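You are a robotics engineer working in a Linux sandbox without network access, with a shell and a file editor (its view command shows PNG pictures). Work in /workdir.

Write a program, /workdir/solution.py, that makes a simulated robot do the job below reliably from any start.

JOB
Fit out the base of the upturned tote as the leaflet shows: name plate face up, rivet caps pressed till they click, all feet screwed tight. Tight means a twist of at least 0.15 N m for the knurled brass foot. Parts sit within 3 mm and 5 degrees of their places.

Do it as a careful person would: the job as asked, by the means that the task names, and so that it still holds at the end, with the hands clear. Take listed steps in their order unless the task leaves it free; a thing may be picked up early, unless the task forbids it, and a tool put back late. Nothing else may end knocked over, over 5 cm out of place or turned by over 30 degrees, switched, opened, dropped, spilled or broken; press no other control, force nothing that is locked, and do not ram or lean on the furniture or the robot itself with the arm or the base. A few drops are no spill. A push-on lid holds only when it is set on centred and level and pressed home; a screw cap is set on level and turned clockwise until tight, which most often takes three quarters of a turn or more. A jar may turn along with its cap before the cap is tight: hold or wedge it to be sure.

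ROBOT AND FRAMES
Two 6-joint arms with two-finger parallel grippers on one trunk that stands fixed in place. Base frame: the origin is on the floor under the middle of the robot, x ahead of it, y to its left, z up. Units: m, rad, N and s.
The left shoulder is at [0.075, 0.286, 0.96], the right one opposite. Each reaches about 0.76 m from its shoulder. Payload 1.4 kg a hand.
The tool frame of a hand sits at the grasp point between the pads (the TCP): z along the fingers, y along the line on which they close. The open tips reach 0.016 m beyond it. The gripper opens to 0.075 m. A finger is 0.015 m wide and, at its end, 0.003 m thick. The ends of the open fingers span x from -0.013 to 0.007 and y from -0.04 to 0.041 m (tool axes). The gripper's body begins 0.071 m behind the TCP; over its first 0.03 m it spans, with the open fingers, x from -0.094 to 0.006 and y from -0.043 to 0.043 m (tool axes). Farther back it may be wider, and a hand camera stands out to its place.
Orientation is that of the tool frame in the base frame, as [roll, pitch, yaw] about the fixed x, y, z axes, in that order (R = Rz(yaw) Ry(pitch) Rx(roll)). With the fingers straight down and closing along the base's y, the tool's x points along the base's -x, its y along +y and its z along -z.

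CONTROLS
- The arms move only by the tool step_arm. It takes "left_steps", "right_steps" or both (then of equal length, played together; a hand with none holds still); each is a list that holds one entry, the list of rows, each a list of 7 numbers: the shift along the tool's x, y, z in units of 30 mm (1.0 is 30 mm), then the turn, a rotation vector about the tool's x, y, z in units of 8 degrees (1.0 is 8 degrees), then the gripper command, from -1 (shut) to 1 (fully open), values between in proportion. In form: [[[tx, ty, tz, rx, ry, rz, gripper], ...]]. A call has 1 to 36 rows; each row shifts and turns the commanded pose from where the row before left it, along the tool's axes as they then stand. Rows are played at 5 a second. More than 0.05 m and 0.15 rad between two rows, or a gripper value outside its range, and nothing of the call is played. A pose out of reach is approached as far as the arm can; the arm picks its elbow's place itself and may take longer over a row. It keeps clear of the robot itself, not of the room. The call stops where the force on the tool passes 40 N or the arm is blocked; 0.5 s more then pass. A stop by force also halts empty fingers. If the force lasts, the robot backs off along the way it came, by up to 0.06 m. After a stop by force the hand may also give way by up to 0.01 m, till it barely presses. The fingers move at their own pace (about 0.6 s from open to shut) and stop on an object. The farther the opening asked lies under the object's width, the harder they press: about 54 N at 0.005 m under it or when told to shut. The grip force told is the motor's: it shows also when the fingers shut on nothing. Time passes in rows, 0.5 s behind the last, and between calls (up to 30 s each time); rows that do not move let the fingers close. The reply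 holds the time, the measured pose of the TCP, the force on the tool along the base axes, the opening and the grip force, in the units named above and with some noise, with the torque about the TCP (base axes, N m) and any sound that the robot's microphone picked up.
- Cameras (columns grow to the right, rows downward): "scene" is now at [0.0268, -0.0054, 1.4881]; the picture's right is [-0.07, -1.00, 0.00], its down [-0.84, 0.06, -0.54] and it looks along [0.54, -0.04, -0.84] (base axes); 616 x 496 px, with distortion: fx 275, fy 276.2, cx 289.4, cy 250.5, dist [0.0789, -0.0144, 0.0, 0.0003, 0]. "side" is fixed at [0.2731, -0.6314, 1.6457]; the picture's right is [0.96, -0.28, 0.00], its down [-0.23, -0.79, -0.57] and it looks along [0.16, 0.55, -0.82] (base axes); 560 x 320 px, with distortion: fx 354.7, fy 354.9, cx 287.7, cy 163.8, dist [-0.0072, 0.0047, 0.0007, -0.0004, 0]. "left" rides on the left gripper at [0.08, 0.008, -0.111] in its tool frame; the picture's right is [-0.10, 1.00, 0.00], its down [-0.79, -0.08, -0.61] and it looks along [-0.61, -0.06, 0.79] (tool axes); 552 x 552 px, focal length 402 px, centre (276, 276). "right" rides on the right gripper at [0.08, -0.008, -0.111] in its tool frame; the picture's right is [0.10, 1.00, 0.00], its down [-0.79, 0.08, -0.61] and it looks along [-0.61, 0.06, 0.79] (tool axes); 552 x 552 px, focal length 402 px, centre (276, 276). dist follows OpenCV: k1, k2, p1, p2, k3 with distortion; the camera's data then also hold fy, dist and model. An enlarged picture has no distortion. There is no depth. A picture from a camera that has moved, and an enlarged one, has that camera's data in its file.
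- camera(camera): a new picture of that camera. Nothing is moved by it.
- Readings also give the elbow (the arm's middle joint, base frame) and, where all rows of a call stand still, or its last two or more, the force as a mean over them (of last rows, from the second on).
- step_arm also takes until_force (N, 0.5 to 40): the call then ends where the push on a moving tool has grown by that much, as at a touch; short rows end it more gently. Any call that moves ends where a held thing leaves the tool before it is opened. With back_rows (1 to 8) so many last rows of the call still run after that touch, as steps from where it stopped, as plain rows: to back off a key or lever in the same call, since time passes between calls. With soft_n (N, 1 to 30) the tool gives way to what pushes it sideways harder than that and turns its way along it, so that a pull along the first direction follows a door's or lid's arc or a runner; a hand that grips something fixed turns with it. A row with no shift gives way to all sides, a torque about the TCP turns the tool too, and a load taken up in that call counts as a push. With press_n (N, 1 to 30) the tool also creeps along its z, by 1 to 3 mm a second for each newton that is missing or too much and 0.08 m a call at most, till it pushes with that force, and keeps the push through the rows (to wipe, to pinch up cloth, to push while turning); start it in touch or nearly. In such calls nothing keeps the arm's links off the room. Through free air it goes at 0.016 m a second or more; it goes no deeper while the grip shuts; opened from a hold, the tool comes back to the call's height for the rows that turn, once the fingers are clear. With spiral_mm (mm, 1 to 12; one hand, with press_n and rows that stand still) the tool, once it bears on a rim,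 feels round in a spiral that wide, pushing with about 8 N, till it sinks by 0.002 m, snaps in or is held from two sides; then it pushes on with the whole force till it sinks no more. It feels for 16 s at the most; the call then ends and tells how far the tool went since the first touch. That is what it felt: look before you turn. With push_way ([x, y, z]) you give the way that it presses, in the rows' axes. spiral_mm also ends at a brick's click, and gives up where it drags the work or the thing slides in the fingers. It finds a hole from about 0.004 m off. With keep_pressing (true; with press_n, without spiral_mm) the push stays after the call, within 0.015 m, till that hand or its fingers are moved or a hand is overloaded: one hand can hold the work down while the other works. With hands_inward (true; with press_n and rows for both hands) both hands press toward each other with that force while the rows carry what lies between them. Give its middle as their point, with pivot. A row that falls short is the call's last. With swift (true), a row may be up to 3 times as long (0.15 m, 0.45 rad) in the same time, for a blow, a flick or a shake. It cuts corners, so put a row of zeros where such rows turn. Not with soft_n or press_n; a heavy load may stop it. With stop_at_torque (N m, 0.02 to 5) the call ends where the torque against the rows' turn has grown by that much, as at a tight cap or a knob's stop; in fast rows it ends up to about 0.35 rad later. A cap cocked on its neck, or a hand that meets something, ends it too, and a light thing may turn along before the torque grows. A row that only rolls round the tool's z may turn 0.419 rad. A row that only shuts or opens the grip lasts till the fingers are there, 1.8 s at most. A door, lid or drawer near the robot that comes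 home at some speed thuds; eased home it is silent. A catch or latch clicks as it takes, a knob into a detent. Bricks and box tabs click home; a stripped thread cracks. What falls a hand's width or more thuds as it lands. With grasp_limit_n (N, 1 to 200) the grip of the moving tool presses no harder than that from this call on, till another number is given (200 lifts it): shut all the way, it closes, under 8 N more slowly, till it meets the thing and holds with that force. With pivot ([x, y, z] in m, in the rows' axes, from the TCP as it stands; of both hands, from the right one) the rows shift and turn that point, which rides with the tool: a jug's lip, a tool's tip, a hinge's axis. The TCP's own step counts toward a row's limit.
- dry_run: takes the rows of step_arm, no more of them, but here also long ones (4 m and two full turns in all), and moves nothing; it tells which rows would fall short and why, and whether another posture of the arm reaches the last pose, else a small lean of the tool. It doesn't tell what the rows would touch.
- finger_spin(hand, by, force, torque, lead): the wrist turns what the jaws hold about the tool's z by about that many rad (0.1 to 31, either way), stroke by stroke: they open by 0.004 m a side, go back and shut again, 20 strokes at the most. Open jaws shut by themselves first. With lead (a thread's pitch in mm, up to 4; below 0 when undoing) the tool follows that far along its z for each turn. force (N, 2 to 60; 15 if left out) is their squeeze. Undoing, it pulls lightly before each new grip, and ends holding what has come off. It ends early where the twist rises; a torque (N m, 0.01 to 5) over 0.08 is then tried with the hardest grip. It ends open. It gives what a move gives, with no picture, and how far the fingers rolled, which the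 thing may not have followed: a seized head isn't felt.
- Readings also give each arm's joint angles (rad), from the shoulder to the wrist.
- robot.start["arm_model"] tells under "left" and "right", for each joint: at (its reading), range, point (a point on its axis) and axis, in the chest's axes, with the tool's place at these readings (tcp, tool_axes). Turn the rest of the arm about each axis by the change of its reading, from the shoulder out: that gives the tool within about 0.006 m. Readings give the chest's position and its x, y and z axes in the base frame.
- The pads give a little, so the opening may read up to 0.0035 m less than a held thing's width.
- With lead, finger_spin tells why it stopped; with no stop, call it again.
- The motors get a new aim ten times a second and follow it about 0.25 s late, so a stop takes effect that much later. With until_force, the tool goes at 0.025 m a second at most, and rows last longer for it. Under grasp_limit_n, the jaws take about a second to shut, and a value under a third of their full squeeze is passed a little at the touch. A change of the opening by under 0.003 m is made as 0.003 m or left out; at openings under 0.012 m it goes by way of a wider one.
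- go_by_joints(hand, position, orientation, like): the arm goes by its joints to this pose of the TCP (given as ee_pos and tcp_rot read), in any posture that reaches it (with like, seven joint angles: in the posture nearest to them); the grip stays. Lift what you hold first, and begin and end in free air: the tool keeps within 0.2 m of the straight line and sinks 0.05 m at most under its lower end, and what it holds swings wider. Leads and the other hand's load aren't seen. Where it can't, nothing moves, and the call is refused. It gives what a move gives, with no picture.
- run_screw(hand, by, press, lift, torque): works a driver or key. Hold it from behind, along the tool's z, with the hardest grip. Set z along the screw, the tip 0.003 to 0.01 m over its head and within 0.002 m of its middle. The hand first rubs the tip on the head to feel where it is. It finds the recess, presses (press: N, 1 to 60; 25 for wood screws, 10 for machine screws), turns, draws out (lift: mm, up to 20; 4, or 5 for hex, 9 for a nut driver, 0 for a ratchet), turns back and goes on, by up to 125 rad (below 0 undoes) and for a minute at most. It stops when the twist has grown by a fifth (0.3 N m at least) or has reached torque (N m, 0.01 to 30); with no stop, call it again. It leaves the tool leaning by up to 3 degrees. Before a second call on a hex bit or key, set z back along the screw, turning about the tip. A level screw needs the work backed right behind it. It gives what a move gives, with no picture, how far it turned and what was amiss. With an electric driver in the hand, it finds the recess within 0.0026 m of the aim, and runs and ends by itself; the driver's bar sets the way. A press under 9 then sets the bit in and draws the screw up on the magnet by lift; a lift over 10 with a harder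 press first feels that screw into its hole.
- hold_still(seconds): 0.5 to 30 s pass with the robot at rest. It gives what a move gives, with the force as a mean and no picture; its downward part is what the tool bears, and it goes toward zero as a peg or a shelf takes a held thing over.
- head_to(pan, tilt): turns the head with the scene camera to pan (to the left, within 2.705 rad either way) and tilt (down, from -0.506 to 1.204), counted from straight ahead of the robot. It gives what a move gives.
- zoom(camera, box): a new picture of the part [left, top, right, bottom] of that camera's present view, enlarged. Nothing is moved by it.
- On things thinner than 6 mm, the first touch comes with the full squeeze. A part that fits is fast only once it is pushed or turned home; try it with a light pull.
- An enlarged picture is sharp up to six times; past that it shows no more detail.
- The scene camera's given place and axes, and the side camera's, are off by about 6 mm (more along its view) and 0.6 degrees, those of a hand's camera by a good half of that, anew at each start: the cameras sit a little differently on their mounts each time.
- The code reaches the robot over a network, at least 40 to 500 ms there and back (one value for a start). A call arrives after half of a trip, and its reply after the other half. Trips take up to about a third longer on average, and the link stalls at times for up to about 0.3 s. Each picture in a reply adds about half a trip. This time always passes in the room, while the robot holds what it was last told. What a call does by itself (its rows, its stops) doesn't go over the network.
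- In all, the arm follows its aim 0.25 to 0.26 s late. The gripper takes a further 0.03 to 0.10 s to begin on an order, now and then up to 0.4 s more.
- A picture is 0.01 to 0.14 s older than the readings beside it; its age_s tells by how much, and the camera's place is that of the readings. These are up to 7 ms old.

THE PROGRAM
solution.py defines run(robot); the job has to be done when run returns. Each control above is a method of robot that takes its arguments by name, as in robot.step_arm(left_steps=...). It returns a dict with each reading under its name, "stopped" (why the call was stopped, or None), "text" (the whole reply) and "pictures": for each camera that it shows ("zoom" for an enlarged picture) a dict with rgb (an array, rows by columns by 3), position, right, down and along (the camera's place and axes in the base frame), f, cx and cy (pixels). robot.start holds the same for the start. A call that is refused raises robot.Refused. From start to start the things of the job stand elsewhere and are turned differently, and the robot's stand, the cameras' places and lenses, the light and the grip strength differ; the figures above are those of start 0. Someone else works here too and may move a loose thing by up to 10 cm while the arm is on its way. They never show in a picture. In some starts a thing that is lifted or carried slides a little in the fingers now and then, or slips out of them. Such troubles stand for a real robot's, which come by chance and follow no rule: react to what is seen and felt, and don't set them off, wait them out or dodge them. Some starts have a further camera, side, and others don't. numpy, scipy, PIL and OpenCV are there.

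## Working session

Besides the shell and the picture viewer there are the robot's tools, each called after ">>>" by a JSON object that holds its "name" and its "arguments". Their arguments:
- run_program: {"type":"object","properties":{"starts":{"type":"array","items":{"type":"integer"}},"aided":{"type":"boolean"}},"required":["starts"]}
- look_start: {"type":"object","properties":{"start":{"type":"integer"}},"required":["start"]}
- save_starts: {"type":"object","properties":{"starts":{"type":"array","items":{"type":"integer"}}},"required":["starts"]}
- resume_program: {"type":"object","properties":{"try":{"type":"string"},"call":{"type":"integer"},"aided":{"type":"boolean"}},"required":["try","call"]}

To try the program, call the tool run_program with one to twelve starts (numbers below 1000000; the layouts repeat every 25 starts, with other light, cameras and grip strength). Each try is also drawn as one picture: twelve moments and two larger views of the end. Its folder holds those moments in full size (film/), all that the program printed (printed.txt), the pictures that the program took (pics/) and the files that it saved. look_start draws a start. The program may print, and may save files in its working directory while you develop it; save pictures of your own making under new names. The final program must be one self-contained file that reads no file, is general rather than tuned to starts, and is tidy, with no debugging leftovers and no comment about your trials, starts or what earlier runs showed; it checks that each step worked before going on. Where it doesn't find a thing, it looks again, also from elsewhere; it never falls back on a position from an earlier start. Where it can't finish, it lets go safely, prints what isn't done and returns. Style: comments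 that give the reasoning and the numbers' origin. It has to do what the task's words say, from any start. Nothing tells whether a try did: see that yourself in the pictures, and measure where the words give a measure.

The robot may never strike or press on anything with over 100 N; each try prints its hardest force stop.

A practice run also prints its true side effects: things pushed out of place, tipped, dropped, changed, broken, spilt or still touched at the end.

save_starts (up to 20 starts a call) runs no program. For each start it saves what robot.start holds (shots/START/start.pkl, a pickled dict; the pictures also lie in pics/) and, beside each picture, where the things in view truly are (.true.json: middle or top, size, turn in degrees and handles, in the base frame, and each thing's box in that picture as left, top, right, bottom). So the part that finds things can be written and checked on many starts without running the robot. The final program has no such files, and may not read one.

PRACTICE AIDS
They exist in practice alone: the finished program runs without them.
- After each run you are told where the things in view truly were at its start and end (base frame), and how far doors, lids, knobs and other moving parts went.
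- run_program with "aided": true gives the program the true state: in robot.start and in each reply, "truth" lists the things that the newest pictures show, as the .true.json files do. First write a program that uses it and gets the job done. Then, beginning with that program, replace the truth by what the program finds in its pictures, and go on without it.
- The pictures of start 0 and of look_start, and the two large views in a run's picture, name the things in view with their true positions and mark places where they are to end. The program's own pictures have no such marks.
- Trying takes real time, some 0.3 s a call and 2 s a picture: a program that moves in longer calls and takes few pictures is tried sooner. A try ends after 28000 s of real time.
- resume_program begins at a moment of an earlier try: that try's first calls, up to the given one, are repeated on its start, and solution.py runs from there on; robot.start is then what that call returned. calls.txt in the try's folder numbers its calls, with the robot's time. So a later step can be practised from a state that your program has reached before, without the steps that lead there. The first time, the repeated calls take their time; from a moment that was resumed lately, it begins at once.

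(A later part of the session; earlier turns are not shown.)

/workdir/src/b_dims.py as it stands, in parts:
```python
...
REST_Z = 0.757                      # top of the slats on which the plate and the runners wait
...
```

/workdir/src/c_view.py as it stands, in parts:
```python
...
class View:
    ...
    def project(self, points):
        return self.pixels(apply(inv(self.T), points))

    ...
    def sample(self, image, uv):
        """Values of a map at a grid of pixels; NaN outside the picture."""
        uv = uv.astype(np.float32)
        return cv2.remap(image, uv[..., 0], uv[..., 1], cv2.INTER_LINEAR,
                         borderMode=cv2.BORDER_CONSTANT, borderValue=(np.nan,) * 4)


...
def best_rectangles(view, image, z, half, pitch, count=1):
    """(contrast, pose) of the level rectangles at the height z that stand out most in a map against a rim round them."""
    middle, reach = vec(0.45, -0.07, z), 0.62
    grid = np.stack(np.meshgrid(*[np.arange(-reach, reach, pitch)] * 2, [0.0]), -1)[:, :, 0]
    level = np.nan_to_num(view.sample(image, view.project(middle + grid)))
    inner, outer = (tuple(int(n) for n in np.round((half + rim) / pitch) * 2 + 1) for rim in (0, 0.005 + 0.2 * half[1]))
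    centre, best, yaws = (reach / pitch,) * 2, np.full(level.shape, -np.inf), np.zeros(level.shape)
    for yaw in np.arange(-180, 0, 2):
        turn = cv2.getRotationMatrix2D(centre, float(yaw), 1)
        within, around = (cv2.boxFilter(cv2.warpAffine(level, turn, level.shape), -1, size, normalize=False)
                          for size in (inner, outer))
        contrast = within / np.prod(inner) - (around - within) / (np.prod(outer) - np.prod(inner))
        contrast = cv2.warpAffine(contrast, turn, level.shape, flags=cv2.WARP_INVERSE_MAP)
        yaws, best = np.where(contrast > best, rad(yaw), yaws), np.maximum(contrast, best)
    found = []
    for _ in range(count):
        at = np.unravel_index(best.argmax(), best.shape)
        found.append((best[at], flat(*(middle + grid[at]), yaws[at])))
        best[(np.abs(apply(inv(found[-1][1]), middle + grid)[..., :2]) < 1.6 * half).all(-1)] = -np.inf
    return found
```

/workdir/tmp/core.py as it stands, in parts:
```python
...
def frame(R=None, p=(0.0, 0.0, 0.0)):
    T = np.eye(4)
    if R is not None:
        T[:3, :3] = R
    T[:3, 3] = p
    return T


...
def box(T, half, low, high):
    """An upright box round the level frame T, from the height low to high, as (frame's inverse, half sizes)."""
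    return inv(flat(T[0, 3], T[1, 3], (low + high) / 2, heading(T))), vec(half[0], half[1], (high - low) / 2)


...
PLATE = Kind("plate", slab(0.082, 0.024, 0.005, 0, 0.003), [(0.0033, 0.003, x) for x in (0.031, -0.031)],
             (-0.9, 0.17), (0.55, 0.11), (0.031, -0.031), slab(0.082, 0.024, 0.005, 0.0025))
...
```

```bash
cd /workdir && cat dev/common.py dev/t12.py dev/t6.py dev/t11.py tmp/offl.py tmp/chk6.py tools/build.py tools/tab.py tools/mont.py
```

```text
import pickle, time
np.set_printoptions(precision=4,suppress=True,linewidth=200)
class Spy:
    """keeps the truth and the pictures"""
    def __init__(s,robot): s.r=robot; s.start=robot.start; s.Refused=robot.Refused; s.things=list(robot.start.get('truth') or []); s.n=0; s.pic=None
    def __getattr__(s,name):
        def f(**k):
            r=getattr(s.r,name)(**k); s.n+=1
            if r.get('truth'): s.things=r['truth']
            if r.get('pictures'): s.pic=list(r['pictures'].values())[0]
            return r
        return f
def draw(kind,view,T,img=None,col=(0,255,0),k=1):
    img=cv2.resize(view.rgb[...,::-1],None,fx=k,fy=k,interpolation=cv2.INTER_CUBIC) if img is None else img
    C=inv(view.T)@T
    for u,v in np.clip((view.pixels(apply(C,outline(kind,view,C)[0]))+0.5)*k-0.5,-1e4,1e4): cv2.circle(img,(int(u*16),int(v*16)),10,col,-1,cv2.LINE_AA,4)
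    return img
class Dev(Work):
    verbose=False
    def __init__(s,robot):
        super().__init__(Spy(robot)); s.log=[]; s.off=s.all=None
    def look(s,camera,box=None):
        view=super().look(camera,box); arm=s.arms.get(camera); s.view=view
        s.log.append(dict(n=s.robot.n,cam=camera,box=box,pic=s.robot.pic,T=view.T,truth=s.robot.things,tote=s.bench.tote and s.bench.tote.T,H=s.H if s.held else None,
                          M=inv(arm.camera_in_tool) if arm else None,q=arm and arm.q,way=arm and arm.way,cast=s.casts.get(camera),width=arm.width if arm else None))
        return view
    def note(s,*w):
        if w[0] in ('tote','held') and not s.verbose: return
        if w[0]=='dab': w=w+(s.tr(s.held.kind.name,(s.view.T@inv(s.view.stance[0].camera_in_tool))[:3,3]) or [0]*4)[1:4] if isinstance(s.tr(s.held.kind.name),tuple) else w
        print(s.robot.n,*[(x*1000).round(1).tolist() if isinstance(x,np.ndarray) else x for x in w])
    def find(s,name,near=None,things=None):
        L=[t for t in (things or s.robot.things) if name in t['name']]
        if near is not None: L.sort(key=lambda t:norm(np.array(t['centre'])[:2]-near[:2]))
        return L[0] if L else None
    def tr(s,name,near=None):
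        t=s.find(name,near); b=s.find('bag')
        if not t or not b: return None
        return name,(apply(inv(flat(*b['centre'][:2],TOTE_Z,rad(b['yaw']))),t['centre'])*1000).round(1).tolist(),round(t['yaw']-b['yaw'],1),t['tilt'],'bag',b['centre'],b['yaw'],b['tilt']
    def say(s,arm,tag=''):
        ex=[l for l in s.reply['text'].split('\n') if not any(l.startswith(x) for x in('time','left_','right_','chest','head','left joints','right joints','stops so'))]
        T=arm.tool
        print(s.robot.n,tag,s.reply['time'],T[:3,3],'z',T[:3,2].round(3),'yaw',round(np.degrees(np.arctan2(-T[0,1],T[1,1])),1),'F',arm.force,'T',arm.torque,'w',arm.width,arm.squeeze,ex)
    def shot(s,tag):
        v=s.view; img=None
        for k,at in s.bench.landmarks()+s.bench.fitted: img=draw(k,v,s.bench.tote.T@at,img,(255,0,0),k=2)
        if s.held: img=draw(s.held.kind,v,v.T@inv(v.stance[0].camera_in_tool)@s.H,img,k=2)
        cv2.imwrite(f'{s.robot.n:04d}_{tag}.jpg',img)
    def from_truth(s,things):
        b=s.bench; g=lambda n:[t for t in things if n in t['name']]
        t=g('plate')[0]; P=s.off@flat(*t['centre'][:2],REST_Z,rad(t['yaw']))
        b.loose=[Thing(PLATE,P,.004,.001,.005,.02)]+[Thing(RUNNER,s.off@flat(*t['centre'][:2],REST_Z,rad(t['yaw'])),.004,.001,.005,.02) for t in g('runner')]
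        for k in (FOOT,CAP):
            for t in g(k.name):
                T=flat(*t['centre'][:2],BOARD_Z if t['centre'][2]>0.751 else TABLE_Z,0)
                if t['tilt']>170: T=T@frame(rot([np.pi,0,0]),(0,0,k.height))
                elif t['tilt']>10:
                    d=np.sign(t['centre'][0]-b.board[0,3]); T=frame(rot([0,d*rad(t['tilt']),0]),t['centre'])@frame(p=(0,0,-k.height/2))
                b.loose.append(Thing(k,s.off@T,.004,.001,0.005 if t['tilt'] in (0,180) else 0.1,0))
    def startup(s,hands):
        s.all={(t['name'],tuple(t['centre'])):t for t in s.robot.things}
        s.find_bench()
        for h in hands:
            a=s.arms[h]; s.calibrate(a)
            print(h,np.degrees(a.error[:10]).round(2),(a.error[10:13]*1000).round(1),np.degrees(a.error[13:]).round(2),'places',s.calibration.places.ravel(),np.round(s.calibration.misfits,1))
        for l in s.log: s.all.update({(t['name'],tuple(t['centre'])):t for t in l['truth']})
        s.all=list(s.all.values())
        if s.all:
            t=s.find('bag',None,s.all); T=s.bench.tote.T; T0=flat(*t['centre'][:2],TOTE_Z,heading(T)+wrap(rad(t['yaw'])-heading(T),np.pi))
            s.off=T@inv(T0); s.from_truth(s.all); print(s.robot.n,'off',T[:3,3]-T0[:3,3],heading(s.off))
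        s.keep(); pickle.dump(s.calibration,open('cal.pkl','wb')) if 0 else 0
    def keep(s,name='state'):
        d=dict(err={h:a.error for h,a in s.arms.items()},mount={h:a.mount for h,a in s.arms.items()},jaw={h:a.jaw for h,a in s.arms.items()},scene=s.calibration.scene,places=s.calibration.places,off=s.off,all=s.all,
               board=s.bench.board,tote=(s.bench.tote.T,s.bench.tote.covariance),casts=s.casts,loose=[(p.kind.name,p.T,p.covariance) for p in s.bench.loose],fitted=[(k.name,T) for k,T in s.bench.fitted],
               held=s.held and (s.held.kind.name,s.held.T,s.held.covariance),H=s.H)
        pickle.dump(d,open(name+'.pkl','wb')); print('kept',name,'at call',s.robot.n)
    def save(s): pickle.dump(s.log,open('log.pkl','wb')); pickle.dump({k:v for k,v in s.robot.start.items()},open('start.pkl','wb'))
    def restore(s,path):
        d=pickle.load(open(f'/workdir/runs/{path}.pkl','rb')); c=s.calibration; b=s.bench; K={k.name:k for k in (FOOT,CAP,PLATE,RUNNER)}
        def thing(n,T,cov): t=Thing(K.get(n),T); t.covariance=cov; return t
        for h,a in s.arms.items(): a.error=d['err'][h]; a.mount=d['mount'][h]; a.jaw=d['jaw'][h]
        c.scene=d['scene']; c.places=d['places']; s.off=d['off']; s.all=d['all']
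        b.board=d['board']; b.tote=thing(None,*d['tote']); s.casts=d['casts']; b.loose=[thing(*p) for p in d['loose']]; b.fitted=[(K[n],T) for n,T in d['fitted']]
        s.held=d['held'] and thing(*d['held']); s.H=d['H']
    def direct(s,part,seat):
        B={a:s.obstacles(a,part) for a in s.arms.values()}; memo={}
        def onward(a,H):
            key=(a,round(lean_in_hand(H),2)) if part.kind.round else (a,H.round(3).tobytes())
            if key not in memo: memo[key]=seat_stance(a,part.kind,H,seat,s.bench.tote.T,B[a])[0]
            return memo[key]
        c,(a,grip)=plan_grip(list(s.arms.values()),part.kind,part.T,B,onward)
        print('plan',part.kind.name,a.hand,round(c,2),'lean',np.degrees(lean_in_hand(inv(grip(part.T))@part.T)).round())
        s.pick(a,part,grip); s.say(a,'picked'); s.shot('held'); s.note('gripped',part.T[:3,3],'seen',s.H[:3,3])
        c,S=seat_stance(a,part.kind,s.H,seat,s.bench.tote.T,s.obstacles(a)); print('seat',c)
        s.set_on(a,S); s.sink(a,S,4); s.see_held(a,s.see_tote(a)); s.note('sunk',s.holes(a,S)); s.say(a,'set'); s.shot('set'); print(s.tr(part.kind.name,a.tool[:3,3]))
        return a,S
def run(robot):
    s=Dev(robot)
    try:
        t0=time.process_time(); s.startup(['left','right']); print('cpu',time.process_time()-t0); b=s.bench
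        s.park(s.arms['right']); whole=s.look('scene')
        for x in (0.30,0.58):
            for y in (-0.39,-0.07,0.25): s.enlarge(whole,corners_of(flat(x,y,BOARD_Z,0),(0.16,0.18)))
        print('tiles end',s.robot.n)
        for p in b.loose:
            best=[]
            for a in s.arms.values():
                B=s.obstacles(a)
                for yaw in rad(np.arange(-180,180,20)):
                    for lean in rad([-15,0,15,30]):
                        R=attitude(yaw,lean); cam=frame(R)@a.camera_in_tool; sight=cam[:3,:3]@unit(vec(0,-0.3,1))
                        P=frame(R,p.T[:3,3]-0.22*sight-cam[:3,3]); q=a.solve(P,margin=0.1)
                        if q is not None and gap(arm_hull(a,q,JAW_OPEN),B)>0.015: best.append((abs(sight[2]+0.77)+0.1*abs(q[5])+0.3*max(0,0.9-q[2]),a,q))
            if not best: print('no view',p.kind.name); continue
            _,a,q=min(best,key=lambda e:e[0]); s.travel(a,q); v=s.look(a.hand)
            if p.kind.round: s.look_at(a,p.kind,p.T,0.02)
            s.log[-1]['part']=(p.kind.name,p.T); print(s.robot.n,p.kind.name,a.hand)
    finally: s.save()
def run(robot):
    s=Dev(robot)
    try:
        s.startup(['left','right'])
        b=s.bench
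        a,S=s.direct(b.loose[0],np.eye(4)); s.release(a); s.rise(a); b.fitted.append((PLATE,np.eye(4))); s.see_tote(a); s.shot('plate'); print(s.tr('plate')); s.keep('plate')
        for post in POSTS:
            part=next(p for p in b.loose if p.kind is CAP and p.tilt<0.1)
            a,S=s.direct(part,frame(p=post+(0,0,0.003)))
            s.keep(f'oncap{len(b.fitted)}')
            s.jaws(a,0,grasp_limit_n=200)
            for f in (8,12,16,20,24,28,32):
                h=s.holes(a,S); s.bear(a,[(s.pose_for(S,h[:,:2],h[0,2]),f)]*3); c='click' in s.reply['text']
                s.say(a,f'press {f}'); s.see_held(a,s.see_tote(a)); s.shot('press'); s.note('rel',s.holes(a,S),(a.command-a.q) if a.command is not None else None); print(s.tr('cap',a.tool[:3,3]))
                if c: break
            s.release(a); s.rise(a); b.fitted.append((CAP,S)); s.see_tote(a); s.shot('cap'); print(s.tr('cap',apply(b.tote.T,post))); s.keep(f'cap{len(b.fitted)}')
        for y in sorted((0.037,-0.037),key=lambda y:-apply(b.tote.T,(0,y,0))[0]):
            part=next(p for p in b.loose if p.kind is RUNNER)
            a,S=s.direct(part,frame(p=(0,y,0))); s.release(a); s.rise(a); b.fitted.append((RUNNER,frame(p=(0,y,0)))); s.see_tote(a); s.shot('runner'); print(s.tr('runner',apply(b.tote.T,(0,y,0)))); s.keep(f'runner{len(b.fitted)}')
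    finally: s.save()
STIFFNESS=vec(80,80,75,12,10,10)
class Touch:
    def __init__(t,rig,arm,point): t.rig,t.arm,t.point,t.command=rig,arm,point,arm.q.copy()
    def play(t,steps,**o):
        arm=t.arm; path=[arm.chain(t.command)[0]]
        for P,F in steps:
            q=arm.solve(P,arm.q,-0.12); _,points,axes=arm.chain(arm.true_angles(q))
            t.command=q+np.cross(axes,apply(P,t.point)-points)@F/STIFFNESS
            path+=line(path[-1],arm.chain(t.command)[0],0.01,0.05)[1:]
        return t.rig.play(arm,path,**o)
def run(robot):
    s=Dev(robot); n=6 if abs(robot.start['right_ee_pos'][0]-0.42)<0.03 else 0
    s.restore(f'018_start{n}/state'); a=s.arms['right']; a.jaw=0; b=s.bench
    L=pickle.load(open(f'/workdir/runs/018_start{n}/log.pkl','rb')); l=[l for l in L if l['n']<=(93 if n else 83)][-1]
    s.held=b.loose.pop(0); s.H=l['H']; s.held=Thing(PLATE,s.H,.001,.001,.03,.03)
    holes=PLATE.holes
    def rel(): return apply(inv(b.tote.T)@a.tool@s.H,holes)
    def look(tag):
        s.see_held(a,s.see_tote(a)); s.note(tag,rel()-S_h,s.tr('plate')[1:4]); s.shot(tag.strip())
    s.rise(a,0.008); S_h=np.array(holes)*np.sign(rel()[0,0]); S=frame(rot_z(0 if rel()[0,0]>0 else np.pi))
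    look('start'); rng=np.random.default_rng(1)
    for trial in range(12):
        d=np.r_[rng.normal(0,0.001),rng.normal(0,0.0003),0]; wig=(0,0.0015)[trial%2]
        pose=lambda h,e=np.zeros(3): b.tote.T@frame(p=d+e+h*UP)@S@inv(s.H)
        s.settle(a,pose(0.0125),0.0007,apply(s.H,holes)); print('--- aim',(d*1000).round(1),'wig',wig); look('hover')
        t=Touch(s,a,s.H[:3,3]); off=np.r_[(S_h+d-rel()).mean(0)[:2],0]*0
        t.play([(pose(0.0105),0*UP),(pose(0.0085),0*UP),(pose(0.0085),-2.5*UP),(pose(0.0085),-5*UP),(pose(0.0085),-5*UP)])
        s.note('  pushed',rel()-S_h,a.force.round(1).tolist()); look('  seen')
        if wig and rel()[:,2].max()>0.007:
            t.play([(pose(0.0085,wig*vec(np.cos(u),np.sin(u),0)),vec(1.5*np.cos(u),1.5*np.sin(u),-5)) for u in np.arange(12)*np.pi/4]+[(pose(0.0085),-5*UP)])
            s.note('  wiggled',rel()-S_h,a.force.round(1).tolist()); look('  seen')
        t.play([(a.tool,0*UP),(shifted(a.tool,(0.015-rel()[:,2].min())*UP),0*UP)])
import sys,pickle,time,json,glob; sys.path.insert(0,'/workdir/tmp')
from core import *
np.set_printoptions(precision=3,suppress=True)
def truth(s):
    seen={}
    for f in glob.glob(f'shots/{s}/pics/*.true.json'):
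        for t in json.load(open(f))['things']: seen[(t['name'],tuple(t['centre']))]=t
    return list(seen.values())
def bench_of(TT):
    g=lambda n:[t for t in TT if n in t['name']]
    b=Bench(); t=g('bag')[0]; b.tote=Thing(None,flat(*t['centre'][:2],TOTE_Z,rad(t['yaw'])))
    t=g('plate')[0]; P=flat(*t['centre'][:2],REST_Z,rad(t['yaw'])); b.board=P@frame(p=(-0.245,-0.075,0))
    b.loose=[Thing(PLATE,P)]+[Thing(RUNNER,flat(*t['centre'][:2],REST_Z,rad(t['yaw']))) for t in g('runner')]
    for p in b.loose:
        for s in (-1,1): b.fixed.append(box(p.T@frame(p=(s*(0.02 if p.kind is PLATE else 0.055),0,0)),(0.006,0.035),0.7,REST_Z))
    for k in (FOOT,CAP):
        for t in g(k.name): b.loose.append(Thing(k,flat(*t['centre'][:2],BOARD_Z if t['centre'][2]>0.751 else TABLE_Z,0)))
    return b
import sys; sys.path.insert(0,'/workdir/tmp')
from offl import *
for s in range(12):
    d=pickle.load(open(f'shots/{s}/start.pkl','rb')); v=View(d['pictures']['scene']); t0=time.time()
    c,mat=best_rectangles(v,np.clip(v.blue,-0.4,0.1),BOARD_Z,MAT_HALF,0.004)[0]
    c2,tote=best_rectangles(v,np.clip(-v.blue,0.55,0.8),TOTE_Z-0.011,TOTE_HALF+0.003,0.003)[0]
    b=bench_of(truth(s))
    print(s,round(c,2),(mat[:2,3]-b.board[:2,3])*1000,np.degrees(heading(mat)-heading(b.board)).round(),round(c2,2),(tote[:2,3]-b.tote.T[:2,3])*1000,np.degrees(wrap(heading(tote)-heading(b.tote.T),np.pi)).round(),round(time.time()-t0,1))
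import glob,sys
src=''.join(open(f).read() for f in sorted(glob.glob('/workdir/src/*.py')))
open('/workdir/tmp/core.py','w').write(src)
if len(sys.argv)>1:
    src+='\n\n'+''.join(open(f).read() for f in sys.argv[1:])
open('/workdir/solution.py','w').write(src)
import json,glob,sys,pickle
for s in sys.argv[1:]:
    seen={}
    for f in glob.glob(f'shots/{s}/pics/*.true.json'):
        for t in json.load(open(f))['things']:
            seen[(t['name'],tuple(t['centre']))]=t
    d=pickle.load(open(f'shots/{s}/start.pkl','rb'))
    print('==',s,list(d['pictures']),d['left_ee_pos'],d['right_ee_pos'],d['head pan, tilt'],d['chest position'], d['pictures']['scene']['position'], d['pictures']['scene']['f'], d['pictures']['left']['f'],d['pictures']['left']['rgb'].shape)
    print('   '+' | '.join(f"{k[0].split()[-1]} {k[1][0]:.3f},{k[1][1]:.3f},{k[1][2]:.3f} y{t['yaw']:.0f}"+(f" T{t['tilt']}" if t['tilt'] else '') for k,t in sorted(seen.items())))
    print('   sizes', {k[0].split()[-1]:t['size'] for k,t in seen.items()} if s in '01' else '')
import sys, cv2, numpy as np
def mont(out, files, cols=3, w=None):
    ims=[cv2.imread(f) if isinstance(f,str) else f for f in files]
    ims=[i for i in ims if i is not None]
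    if w: ims=[cv2.resize(i,(w,int(i.shape[0]*w/i.shape[1])),interpolation=cv2.INTER_AREA if w<i.shape[1] else cv2.INTER_CUBIC) for i in ims]
    H=max(i.shape[0] for i in ims);W=max(i.shape[1] for i in ims)
    rows=(len(ims)+cols-1)//cols
    M=np.zeros((rows*H,cols*W,3),np.uint8)
    for k,i in enumerate(ims):
        M[k//cols*H:k//cols*H+i.shape[0],k%cols*W:k%cols*W+i.shape[1]]=i
        if isinstance(files[k],str):
            cv2.putText(M,'/'.join(files[k].replace('/pics','').split('/')[-2:])[-28:],(k%cols*W+3,k//cols*H+14),0,0.45,(0,255,255),1)
    cv2.imwrite(out,M)
if __name__=='__main__':
    mont(sys.argv[1],sys.argv[4:],int(sys.argv[2]),int(sys.argv[3]) or None)
```

```bash
cd /workdir && python3 - <<'E'
s=open('tmp/offl.py').read()
s=s.replace("""    for p in b.loose:
        for s in (-1,1): b.fixed.append(box(p.T@frame(p=(s*(0.02 if p.kind is PLATE else 0.055),0,0)),(0.006,0.035),0.7,REST_Z))
""","")
open('tmp/offl.py','w').write(s)
E
python3 tools/build.py dev/common.py dev/t12.py; python3 tmp/chk6.py
```

```text
0 0.33 [-6.925  0.411] -1.0 0.23 [-557. -401.] 79.0 0.3
1 0.3 [617.404 546.532] 2.0 0.21 [-577. -428.] 0.0 0.4
2 0.23 [ 7. -4.] 0.0 0.22 [-419.  418.] -10.0 0.3
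3 0.18 [  7. -10.] 0.0 0.27 [-488. -475.] 6.0 0.3
4 0.33 [631.713 562.728] 1.0 0.22 [-400.  540.] -19.0 0.3
5 0.27 [6.713 8.728] -1.0 0.22 [-367.  532.] 80.0 0.3
6 0.21 [-2.639  2.396] 1.0 0.25 [-364.  555.] -87.0 0.3
7 0.27 [ 5.727 -5.635] 0.0 0.24 [-538. -457.] 77.0 0.3
8 0.31 [-4.  2.] 0.0 0.24 [-525.  579.] -74.0 0.3
9 0.27 [ 6.075 -0.589] 1.0 0.22 [-408.  486.] -13.0 0.3
10 0.24 [11.  8.] 0.0 0.23 [-487. -404.] 0.0 0.3
11 0.29 [-0.736 -6.654] -1.0 0.25 [-521. -459.] -80.0 0.3
```

View /workdir/start0/pics/000_scene.png

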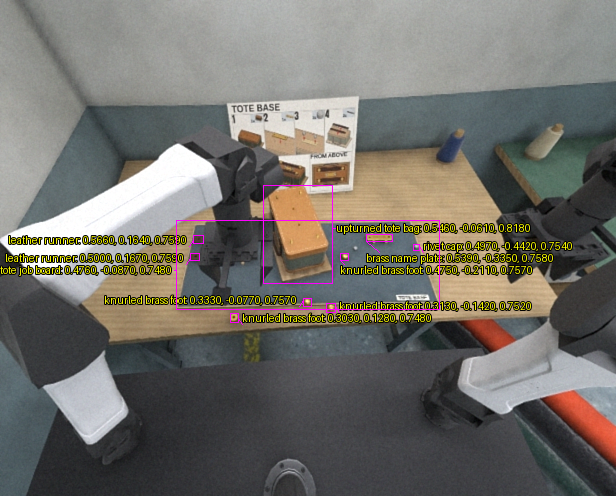

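```bash
cd /workdir && python3 - <<'E'
s=open('src/c_view.py').read()
s=s.replace('''    level = np.nan_to_num(view.sample(image, view.project(middle + grid)))
''','''    level = np.nan_to_num(view.sample(image - image.min(), view.project(middle + grid)))
''')
s=s.replace('''    found = []
    for _ in range(count):''','''    found = []
    best[(np.abs(grid[..., :2]) > (0.3, 0.5 - half[0])).any(-1)] = -np.inf
    for _ in range(count):''')
open('src/c_view.py','w').write(s)
E
python3 tools/build.py dev/common.py dev/t12.py; python3 tmp/chk6.py
```

```text
0 0.33 [-6.925  0.411] -1.0 0.19 [-14.  -2.] -1.0 0.3
1 0.29 [ 1.404 -1.468] 0.0 0.16 [ 2. -2.] 0.0 0.3
2 0.23 [ 7. -4.] 0.0 0.11 [ 7. -5.] 0.0 0.3
3 0.18 [  7. -10.] 0.0 0.04 [-344. -427.] -52.0 0.3
4 0.27 [ -4.287 -17.272] 1.0 0.15 [ -1. -12.] 1.0 0.3
5 0.27 [6.713 8.728] -1.0 0.2 [11.  7.] 0.0 0.3
6 0.21 [-2.639  2.396] 1.0 0.13 [2. 0.] 1.0 0.3
7 0.27 [ 5.727 -5.635] 0.0 0.2 [ 8. -4.] -1.0 0.3
8 0.31 [-4.  2.] 0.0 0.2 [-9.  0.] 2.0 0.3
9 0.27 [ 6.075 -0.589] 1.0 0.14 [9. 0.] 1.0 0.3
10 0.24 [11.  8.] 0.0 0.19 [8. 7.] 0.0 0.3
11 0.29 [-0.736 -6.654] -1.0 0.13 [-5. -9.] 0.0 0.3
```

>>> {"name": "run_program", "arguments": {"starts": [0,4,5,9], "aided": true}}

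```text
start 0: the program ran to its end; ended at 211 s after 94 calls; force stops 0; side effects: none; picture: runs/028_start0/film.png
truly, at the start (base frame, m): upturned tote bag middle [0.546, -0.061, 0.818], turned 11.0 degrees; leather runner middle [0.5, 0.167, 0.759], turned -93.0 degrees; leather runner middle [0.566, 0.164, 0.759], turned -93.0 degrees; brass name plate middle [0.539, -0.335, 0.758], turned -93.0 degrees; rivet cap middle [0.503, -0.25, 0.754], turned -39.0 degrees; rivet cap middle [0.497, -0.442, 0.754], turned 101.0 degrees; knurled brass foot middle [0.303, 0.128, 0.748], turned -172.0 degrees; knurled brass foot middle [0.333, -0.077, 0.757], turned 146.0 degrees; knurled brass foot middle [0.313, -0.142, 0.752], turned -161.0 degrees; knurled brass foot middle [0.475, -0.211, 0.757], turned 61.0 degrees; tote job board middle [0.476, -0.087, 0.748], turned -93.0 degrees
truly, at the end (base frame, m): upturned tote bag middle [0.546, -0.061, 0.818], turned 11.0 degrees; leather runner middle [0.5, 0.167, 0.759], turned -93.0 degrees; leather runner middle [0.566, 0.164, 0.759], turned -93.0 degrees; brass name plate middle [0.539, -0.335, 0.758], turned -93.0 degrees; rivet cap middle [0.503, -0.25, 0.754], turned -39.0 degrees; rivet cap middle [0.497, -0.442, 0.754], turned 101.0 degrees; knurled brass foot middle [0.303, 0.128, 0.748], turned -172.0 degrees; knurled brass foot middle [0.333, -0.077, 0.757], turned 146.0 degrees; knurled brass foot middle [0.313, -0.142, 0.752], turned -161.0 degrees; knurled brass foot middle [0.475, -0.211, 0.757], turned 61.0 degrees; tote job board middle [0.476, -0.087, 0.748], turned -93.0 degrees
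6 bench [(0, 4), (1, 4)] [[466.0, -86.0, -1605.7], [535.0, -63.0, -2932.2]]
11 view 0 [(0, 2)] False 38.1
14 view 1 [(0, 3)] False 28.7
17 view 2 [(0, 3)] False 18.1
20 view 3 [(0, 3), (1, 3)] False 26.0
23 view 4 [(0, 2)] True 16.2
26 view 5 [(0, 3), (1, 2)] False 11.5
29 view 6 [(0, 3), (1, 2)] False 9.5
32 view 7 [(0, 3), (1, 2)] False 8.9
left [-0.15  0.48 -3.67  3.86  1.34 -1.31  0.06  0.62  0.6  -0.13] [-0.7 -4.6 -6.4] [-0.34  0.56 -0.22] places [ 0.467  -0.0834 -1.611   0.5355 -0.0575 -2.9419] [10.7  1.4  1.   9.4  2.1  2.2  2.6  6.   2.4  2.7  6.1  2.6  4.   5.1  2.3  2.4  0.2  1.7]
38 view 0 [(0, 3)] False 38.2
41 view 1 [(0, 3)] False 23.3
44 view 2 [(0, 4)] False 11.7
47 view 3 [(0, 2), (1, 2)] True 15.2
50 view 4 [(0, 2), (1, 3)] False 7.6
53 view 5 [(0, 2), (1, 3)] False 7.1
56 view 6 [(0, 3), (1, 3)] False 6.6
59 view 7 [(0, 3)] True 5.5
right [ 1.29 -0.45 -1.59  0.69  0.08 -1.74  0.04  0.3   0.57 -0.08] [ 0.7 -0.2 -1.9] [ 0.16 -0.3  -0.22] places [ 0.4721 -0.0785 -1.5957  0.5399 -0.0514 -2.9277] [12.   1.3  0.7  9.   2.4  2.5  2.4  6.1  2.9  2.9  5.5  2.7  4.4  4.7  2.3  2.   5.6  3.   6.2  0.8  4.2  1.7  4.5  3.9  4.6  3.6  4.5  5.6  4.5  0.3  1.6  1.1  1.   1.   1.1]
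59 off [-0.0061  0.0096  0.    ] 0.021886191829207945
kept state at call 59
cpu 9.932481649
tiles end 67
69 plate right
72 runner left
74 runner left
77 foot left
80 foot left
83 foot left
88 foot right
91 cap right
94 cap right

start 4: the program ran to its end; ended at 205 s after 88 calls; force stops 0; side effects: none; picture: runs/028_start4/film.png
truly, at the start (base frame, m): upturned tote bag middle [0.452, -0.117, 0.818], turned -91.0 degrees; leather runner middle [0.447, 0.158, 0.759], turned -91.0 degrees; leather runner middle [0.513, 0.157, 0.759], turned -91.0 degrees; brass name plate middle [0.505, -0.343, 0.758], turned -91.0 degrees; rivet cap middle [0.428, -0.454, 0.754], turned -19.0 degrees; knurled brass foot middle [0.581, 0.131, 0.757], turned 20.0 degrees; knurled brass foot middle [0.61, -0.049, 0.748], turned 121.0 degrees; knurled brass foot middle [0.324, -0.345, 0.757], turned 179.0 degrees; knurled brass foot middle [0.332, -0.286, 0.757], turned -16.0 degrees; tote job board middle [0.432, -0.097, 0.748], turned -91.0 degrees
truly, at the end (base frame, m): upturned tote bag middle [0.452, -0.117, 0.818], turned -91.0 degrees; leather runner middle [0.447, 0.158, 0.759], turned -91.0 degrees; leather runner middle [0.513, 0.157, 0.759], turned -91.0 degrees; brass name plate middle [0.505, -0.343, 0.758], turned -91.0 degrees; rivet cap middle [0.554, -0.006, 0.754], turned 130.0 degrees; rivet cap middle [0.428, -0.454, 0.754], turned -19.0 degrees; knurled brass foot middle [0.581, 0.131, 0.757], turned 20.0 degrees; knurled brass foot middle [0.61, -0.049, 0.748], turned 121.0 degrees; knurled brass foot middle [0.324, -0.345, 0.757], turned 179.0 degrees; knurled brass foot middle [0.332, -0.286, 0.757], turned -16.0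 degrees; tote job board middle [0.432, -0.097, 0.748], turned -91.0 degrees; tote leaflet middle [0.722, -0.106, 0.873], turned -92.0 degrees
6 bench [(0, 4), (1, 4)] [[434.0, -114.0, -1570.8], [454.0, -132.0, -1570.8]]
11 view 0 [(0, 3)] False 38.5
14 view 1 [(0, 3)] False 23.1
17 view 2 [(0, 2)] False 14.6
20 view 3 [(0, 3), (1, 3)] False 23.5
23 view 4 [(0, 2), (1, 2)] False 18.1
26 view 5 [(0, 1), (1, 3)] False 15.0
29 view 6 [(0, 2)] True 13.2
32 view 7 [(0, 3), (1, 3)] False 10.4
left [ 0.15 -0.1  -0.28  1.49  1.94 -1.1   0.04 -0.03  0.91 -0.1 ] [-1.8  0.3 -5.8] [-0.24  0.05  0.15] places [ 0.4292 -0.0942 -1.5813  0.4487 -0.1163 -1.5802] [26.   0.7  0.5  5.1  3.4  2.1  2.1  3.8  4.1  3.7  1.1  1.8  3.3  3.8  1.9  2.2  2.   2.5]
39 view 0 [(0, 3)] False 37.1
42 view 1 [(0, 3)] False 18.1
45 view 2 [(0, 3)] False 12.8
48 view 3 [(0, 3), (1, 1)] False 18.1
51 view 4 [(0, 2), (1, 2)] True 15.6
54 view 5 [(0, 2), (1, 2)] False 9.0
57 view 6 [(0, 2), (1, 3)] False 7.8
60 view 7 [(0, 3), (1, 1)] False 7.3
right [-0.8  -1.41 -0.54  2.7   0.1  -1.18  0.1   0.31  0.34 -0.1 ] [  0.4  -3.5 -13.4] [ 0.15  0.07 -0.48] places [ 0.4219 -0.1013 -1.5939  0.4402 -0.122  -1.5934] [26.   0.8  4.7  3.7  3.4  2.9  4.   3.6  4.2  1.4  2.9  3.4  3.7  2.8  3.1  6.8  4.3  3.9  4.7  5.8  3.2  4.2  0.6  2.8  1.7  3.7  3.3  6.1  4.5  3.7  2.1  2.3  3.   0.6  5. ]
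60 off [-0.0118 -0.005   0.    ] -0.0051600342457573944
kept state at call 60
cpu 9.926180765
tiles end 68
70 plate right
73 runner left
75 runner left
78 foot left
no view foot
82 foot right
85 foot right
88 cap right
no view cap

start 5: the program ran to its end; ended at 227 s after 106 calls; force stops 0; side effects: none; picture: runs/028_start5/film.png
truly, at the start (base frame, m): upturned tote bag middle [0.404, -0.175, 0.818], turned 178.0 degrees; leather runner middle [0.407, 0.172, 0.759], turned -91.0 degrees; leather runner middle [0.473, 0.171, 0.759], turned -91.0 degrees; brass name plate middle [0.458, -0.329, 0.758], turned -91.0 degrees; rivet cap middle [0.314, -0.414, 0.754], turned -35.0 degrees; rivet cap middle [0.464, -0.429, 0.754], turned 8.0 degrees; knurled brass foot middle [0.304, 0.047, 0.757], turned 173.0 degrees; knurled brass foot middle [0.553, 0.015, 0.752], turned 167.0 degrees; knurled brass foot middle [0.24, -0.13, 0.757], turned 177.0 degrees; knurled brass foot middle [0.27, -0.287, 0.757], turned -133.0 degrees; tote job board middle [0.389, -0.082, 0.748], turned -91.0 degrees
truly, at the end (base frame, m): upturned tote bag middle [0.404, -0.175, 0.818], turned 178.0 degrees; leather runner middle [0.407, 0.172, 0.759], turned -91.0 degrees; leather runner middle [0.473, 0.171, 0.759], turned -91.0 degrees; brass name plate middle [0.458, -0.329, 0.758], turned -91.0 degrees; rivet cap middle [0.314, -0.414, 0.754], turned -35.0 degrees; rivet cap middle [0.464, -0.429, 0.754], turned 8.0 degrees; knurled brass foot middle [0.304, 0.047, 0.757], turned 173.0 degrees; knurled brass foot middle [0.553, 0.015, 0.752], turned 167.0 degrees; knurled brass foot middle [0.24, -0.13, 0.757], turned 177.0 degrees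; knurled brass foot middle [0.27, -0.287, 0.757], turned -133.0 degrees; tote job board middle [0.389, -0.082, 0.748], turned -91.0 degrees
6 bench [(0, 4), (1, 4)] [[394.0, -74.0, -1605.7], [409.0, -168.0, -34.9]]
11 view 0 [(0, 3)] False 38.6
14 view 1 [(0, 3)] False 23.8
17 view 2 [(0, 3)] True 15.3
20 view 3 [(0, 3), (1, 2)] False 12.1
23 view 4 [(0, 2), (1, 3)] False 10.2
26 view 5 [(0, 2)] False 9.6
29 view 6 [(0, 2)] True 9.0
32 view 7 [(0, 2)] False 8.9
left [-0.32  0.78 -2.51 -3.13 -1.31 -2.61  0.06 -0.    0.92 -0.12] [-0.2  2.6 -3.2] [-0.18  0.37  0.23] places [ 0.4108 -0.0835 -1.6041  0.4226 -0.1763 -0.0398] [15.6  4.9  1.8  6.8  1.5  4.8  3.1  4.4  1.9  4.   3.5  6.4  2.3  2.7  4.4  0.4  0.9  0.2  1.1]
38 view 0 [(0, 3)] False 37.3
41 view 1 [(0, 2)] False 18.6
45 view 2 [(0, 2)] False 13.0
48 view 3 [(0, 2), (1, 4)] False 22.2
51 view 4 [(0, 3), (1, 2)] False 16.8
54 view 5 [(0, 1), (1, 4)] False 14.3
57 view 6 [(0, 2), (1, 1)] False 13.4
60 view 7 [(0, 2), (1, 2)] False 11.8
63 view 8 [(0, 2), (1, 2)] False 11.5
66 view 9 [(0, 2), (1, 2)] True 10.5
right [-1.14  0.38 -1.88 -1.4  -1.11  0.24 -0.03  0.16 -0.26 -0.12] [ 1.1 -1.8  4.6] [0.28 0.25 0.16] places [ 0.4056 -0.0848 -1.6148  0.4187 -0.1768 -0.0515] [23.7  3.8  1.1  4.2  3.   5.8  3.4  3.9  2.1  1.7  3.5  6.4  1.7  2.5  4.2  7.2  1.9  2.3  3.3  5.3  2.3  3.4  3.6  1.3  1.9  2.1  2.3  1.4  1.6  1.1  2.6  1.6  2.3  1.7  0.8  1.8  0.6  1.9  0.9
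  0.5]
66 off [ 0.0147 -0.0018  0.    ] -0.01657898950862525
kept state at call 66
cpu 10.199911609
tiles end 74
76 plate right
79 runner left
81 runner left
84 foot left
89 foot right
95 foot left
100 foot right
103 cap right
106 cap right

start 9: the program ran to its end; ended at 176 s after 87 calls; force stops 0; side effects: none; picture: runs/028_start9/film.png
truly, at the start (base frame, m): upturned tote bag middle [0.445, -0.111, 0.818], turned -93.0 degrees; leather runner middle [0.45, 0.164, 0.759], turned -93.0 degrees; leather runner middle [0.516, 0.161, 0.759], turned -93.0 degrees; brass name plate middle [0.49, -0.338, 0.758], turned -93.0 degrees; rivet cap middle [0.598, -0.101, 0.745], turned 158.0 degrees; rivet cap middle [0.444, -0.376, 0.754], turned 124.0 degrees; knurled brass foot middle [0.392, 0.253, 0.757], turned 6.0 degrees; knurled brass foot middle [0.59, -0.01, 0.752], turned 126.0 degrees; knurled brass foot middle [0.418, -0.272, 0.757], turned 76.0 degrees; knurled brass foot middle [0.561, -0.229, 0.757], turned 84.0 degrees; tote job board middle [0.426, -0.09, 0.748], turned -93.0 degrees
truly, at the end (base frame, m): upturned tote bag middle [0.445, -0.111, 0.818], turned -93.0 degrees; leather runner middle [0.45, 0.164, 0.759], turned -93.0 degrees; leather runner middle [0.516, 0.161, 0.759], turned -93.0 degrees; brass name plate middle [0.49, -0.338, 0.758], turned -93.0 degrees; rivet cap middle [0.598, -0.101, 0.745], turned 158.0 degrees; rivet cap middle [0.444, -0.376, 0.754], turned 124.0 degrees; knurled brass foot middle [0.392, 0.253, 0.757], turned 6.0 degrees; knurled brass foot middle [0.59, -0.01, 0.752], turned 126.0 degrees; knurled brass foot middle [0.418, -0.272, 0.757], turned 76.0 degrees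; knurled brass foot middle [0.561, -0.229, 0.757], turned 84.0 degrees; tote job board middle [0.426, -0.09, 0.748], turned -93.0 degrees
6 bench [(0, 4), (1, 4)] [[434.0, -90.0, -1605.7], [454.0, -111.0, -1605.7]]
11 view 0 [(0, 3)] False 38.4
14 view 1 [(0, 3)] False 23.0
17 view 2 [(0, 2)] False 14.7
20 view 3 [(0, 3), (1, 3)] True 23.8
23 view 4 [(0, 2), (1, 2)] False 12.5
26 view 5 [(0, 3), (1, 3)] False 10.3
29 view 6 [(0, 3), (1, 3)] False 9.5
32 view 7 [(0, 2), (1, 3)] False 8.8
left [-0.45  0.36 -3.01  0.66  1.7  -0.2   0.04  0.33  0.47 -0.11] [-3.2  2.1  2.5] [0.17 0.32 0.3 ] places [ 0.436  -0.0841 -1.6091  0.4542 -0.1061 -1.6074] [23.8  1.7  4.7  5.   2.8  3.   3.5  4.3  4.1  1.6  2.4  3.6  3.6  2.4  4.3  3.8  0.2  0.5]
38 view 0 [(0, 3)] True 36.7
41 view 1 [(0, 1)] False 17.3
44 view 2 [(0, 3)] False 14.3
47 view 3 [(0, 3), (1, 1)] True 13.8
50 view 4 [(0, 3), (1, 4)] False 11.3
53 view 5 [(0, 1), (1, 3)] False 8.9
56 view 6 [(0, 2), (1, 2)] True 8.1
59 view 7 [(0, 3), (1, 2)] True 7.3
right [-0.54 -1.84 -0.25  1.    1.22  2.84  0.11  0.28  0.71 -0.05] [2.7 0.1 0.2] [ 0.16 -0.26 -0.21] places [ 0.4236 -0.0952 -1.636   0.441  -0.1158 -1.6345] [24.4  1.7  4.4  4.9  3.   3.5  3.   3.4  5.   1.   3.   4.8  3.6  1.9  3.7  4.3  4.7  4.7  3.3  2.8  3.2  0.4  5.7  5.7  3.5  5.8  2.5  1.   3.6  4.7  0.6  0.8  2.   0.9  1.6  0.4  1.6  0.9  1.5
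  0.7]
59 off [-0.004  -0.0048  0.    ] -0.01135690044754468
kept state at call 59
cpu 9.819834445
tiles end 67
69 plate right
72 runner left
74 runner left
77 foot left
no view foot
81 foot right
84 foot right
no view cap
87 cap right
```

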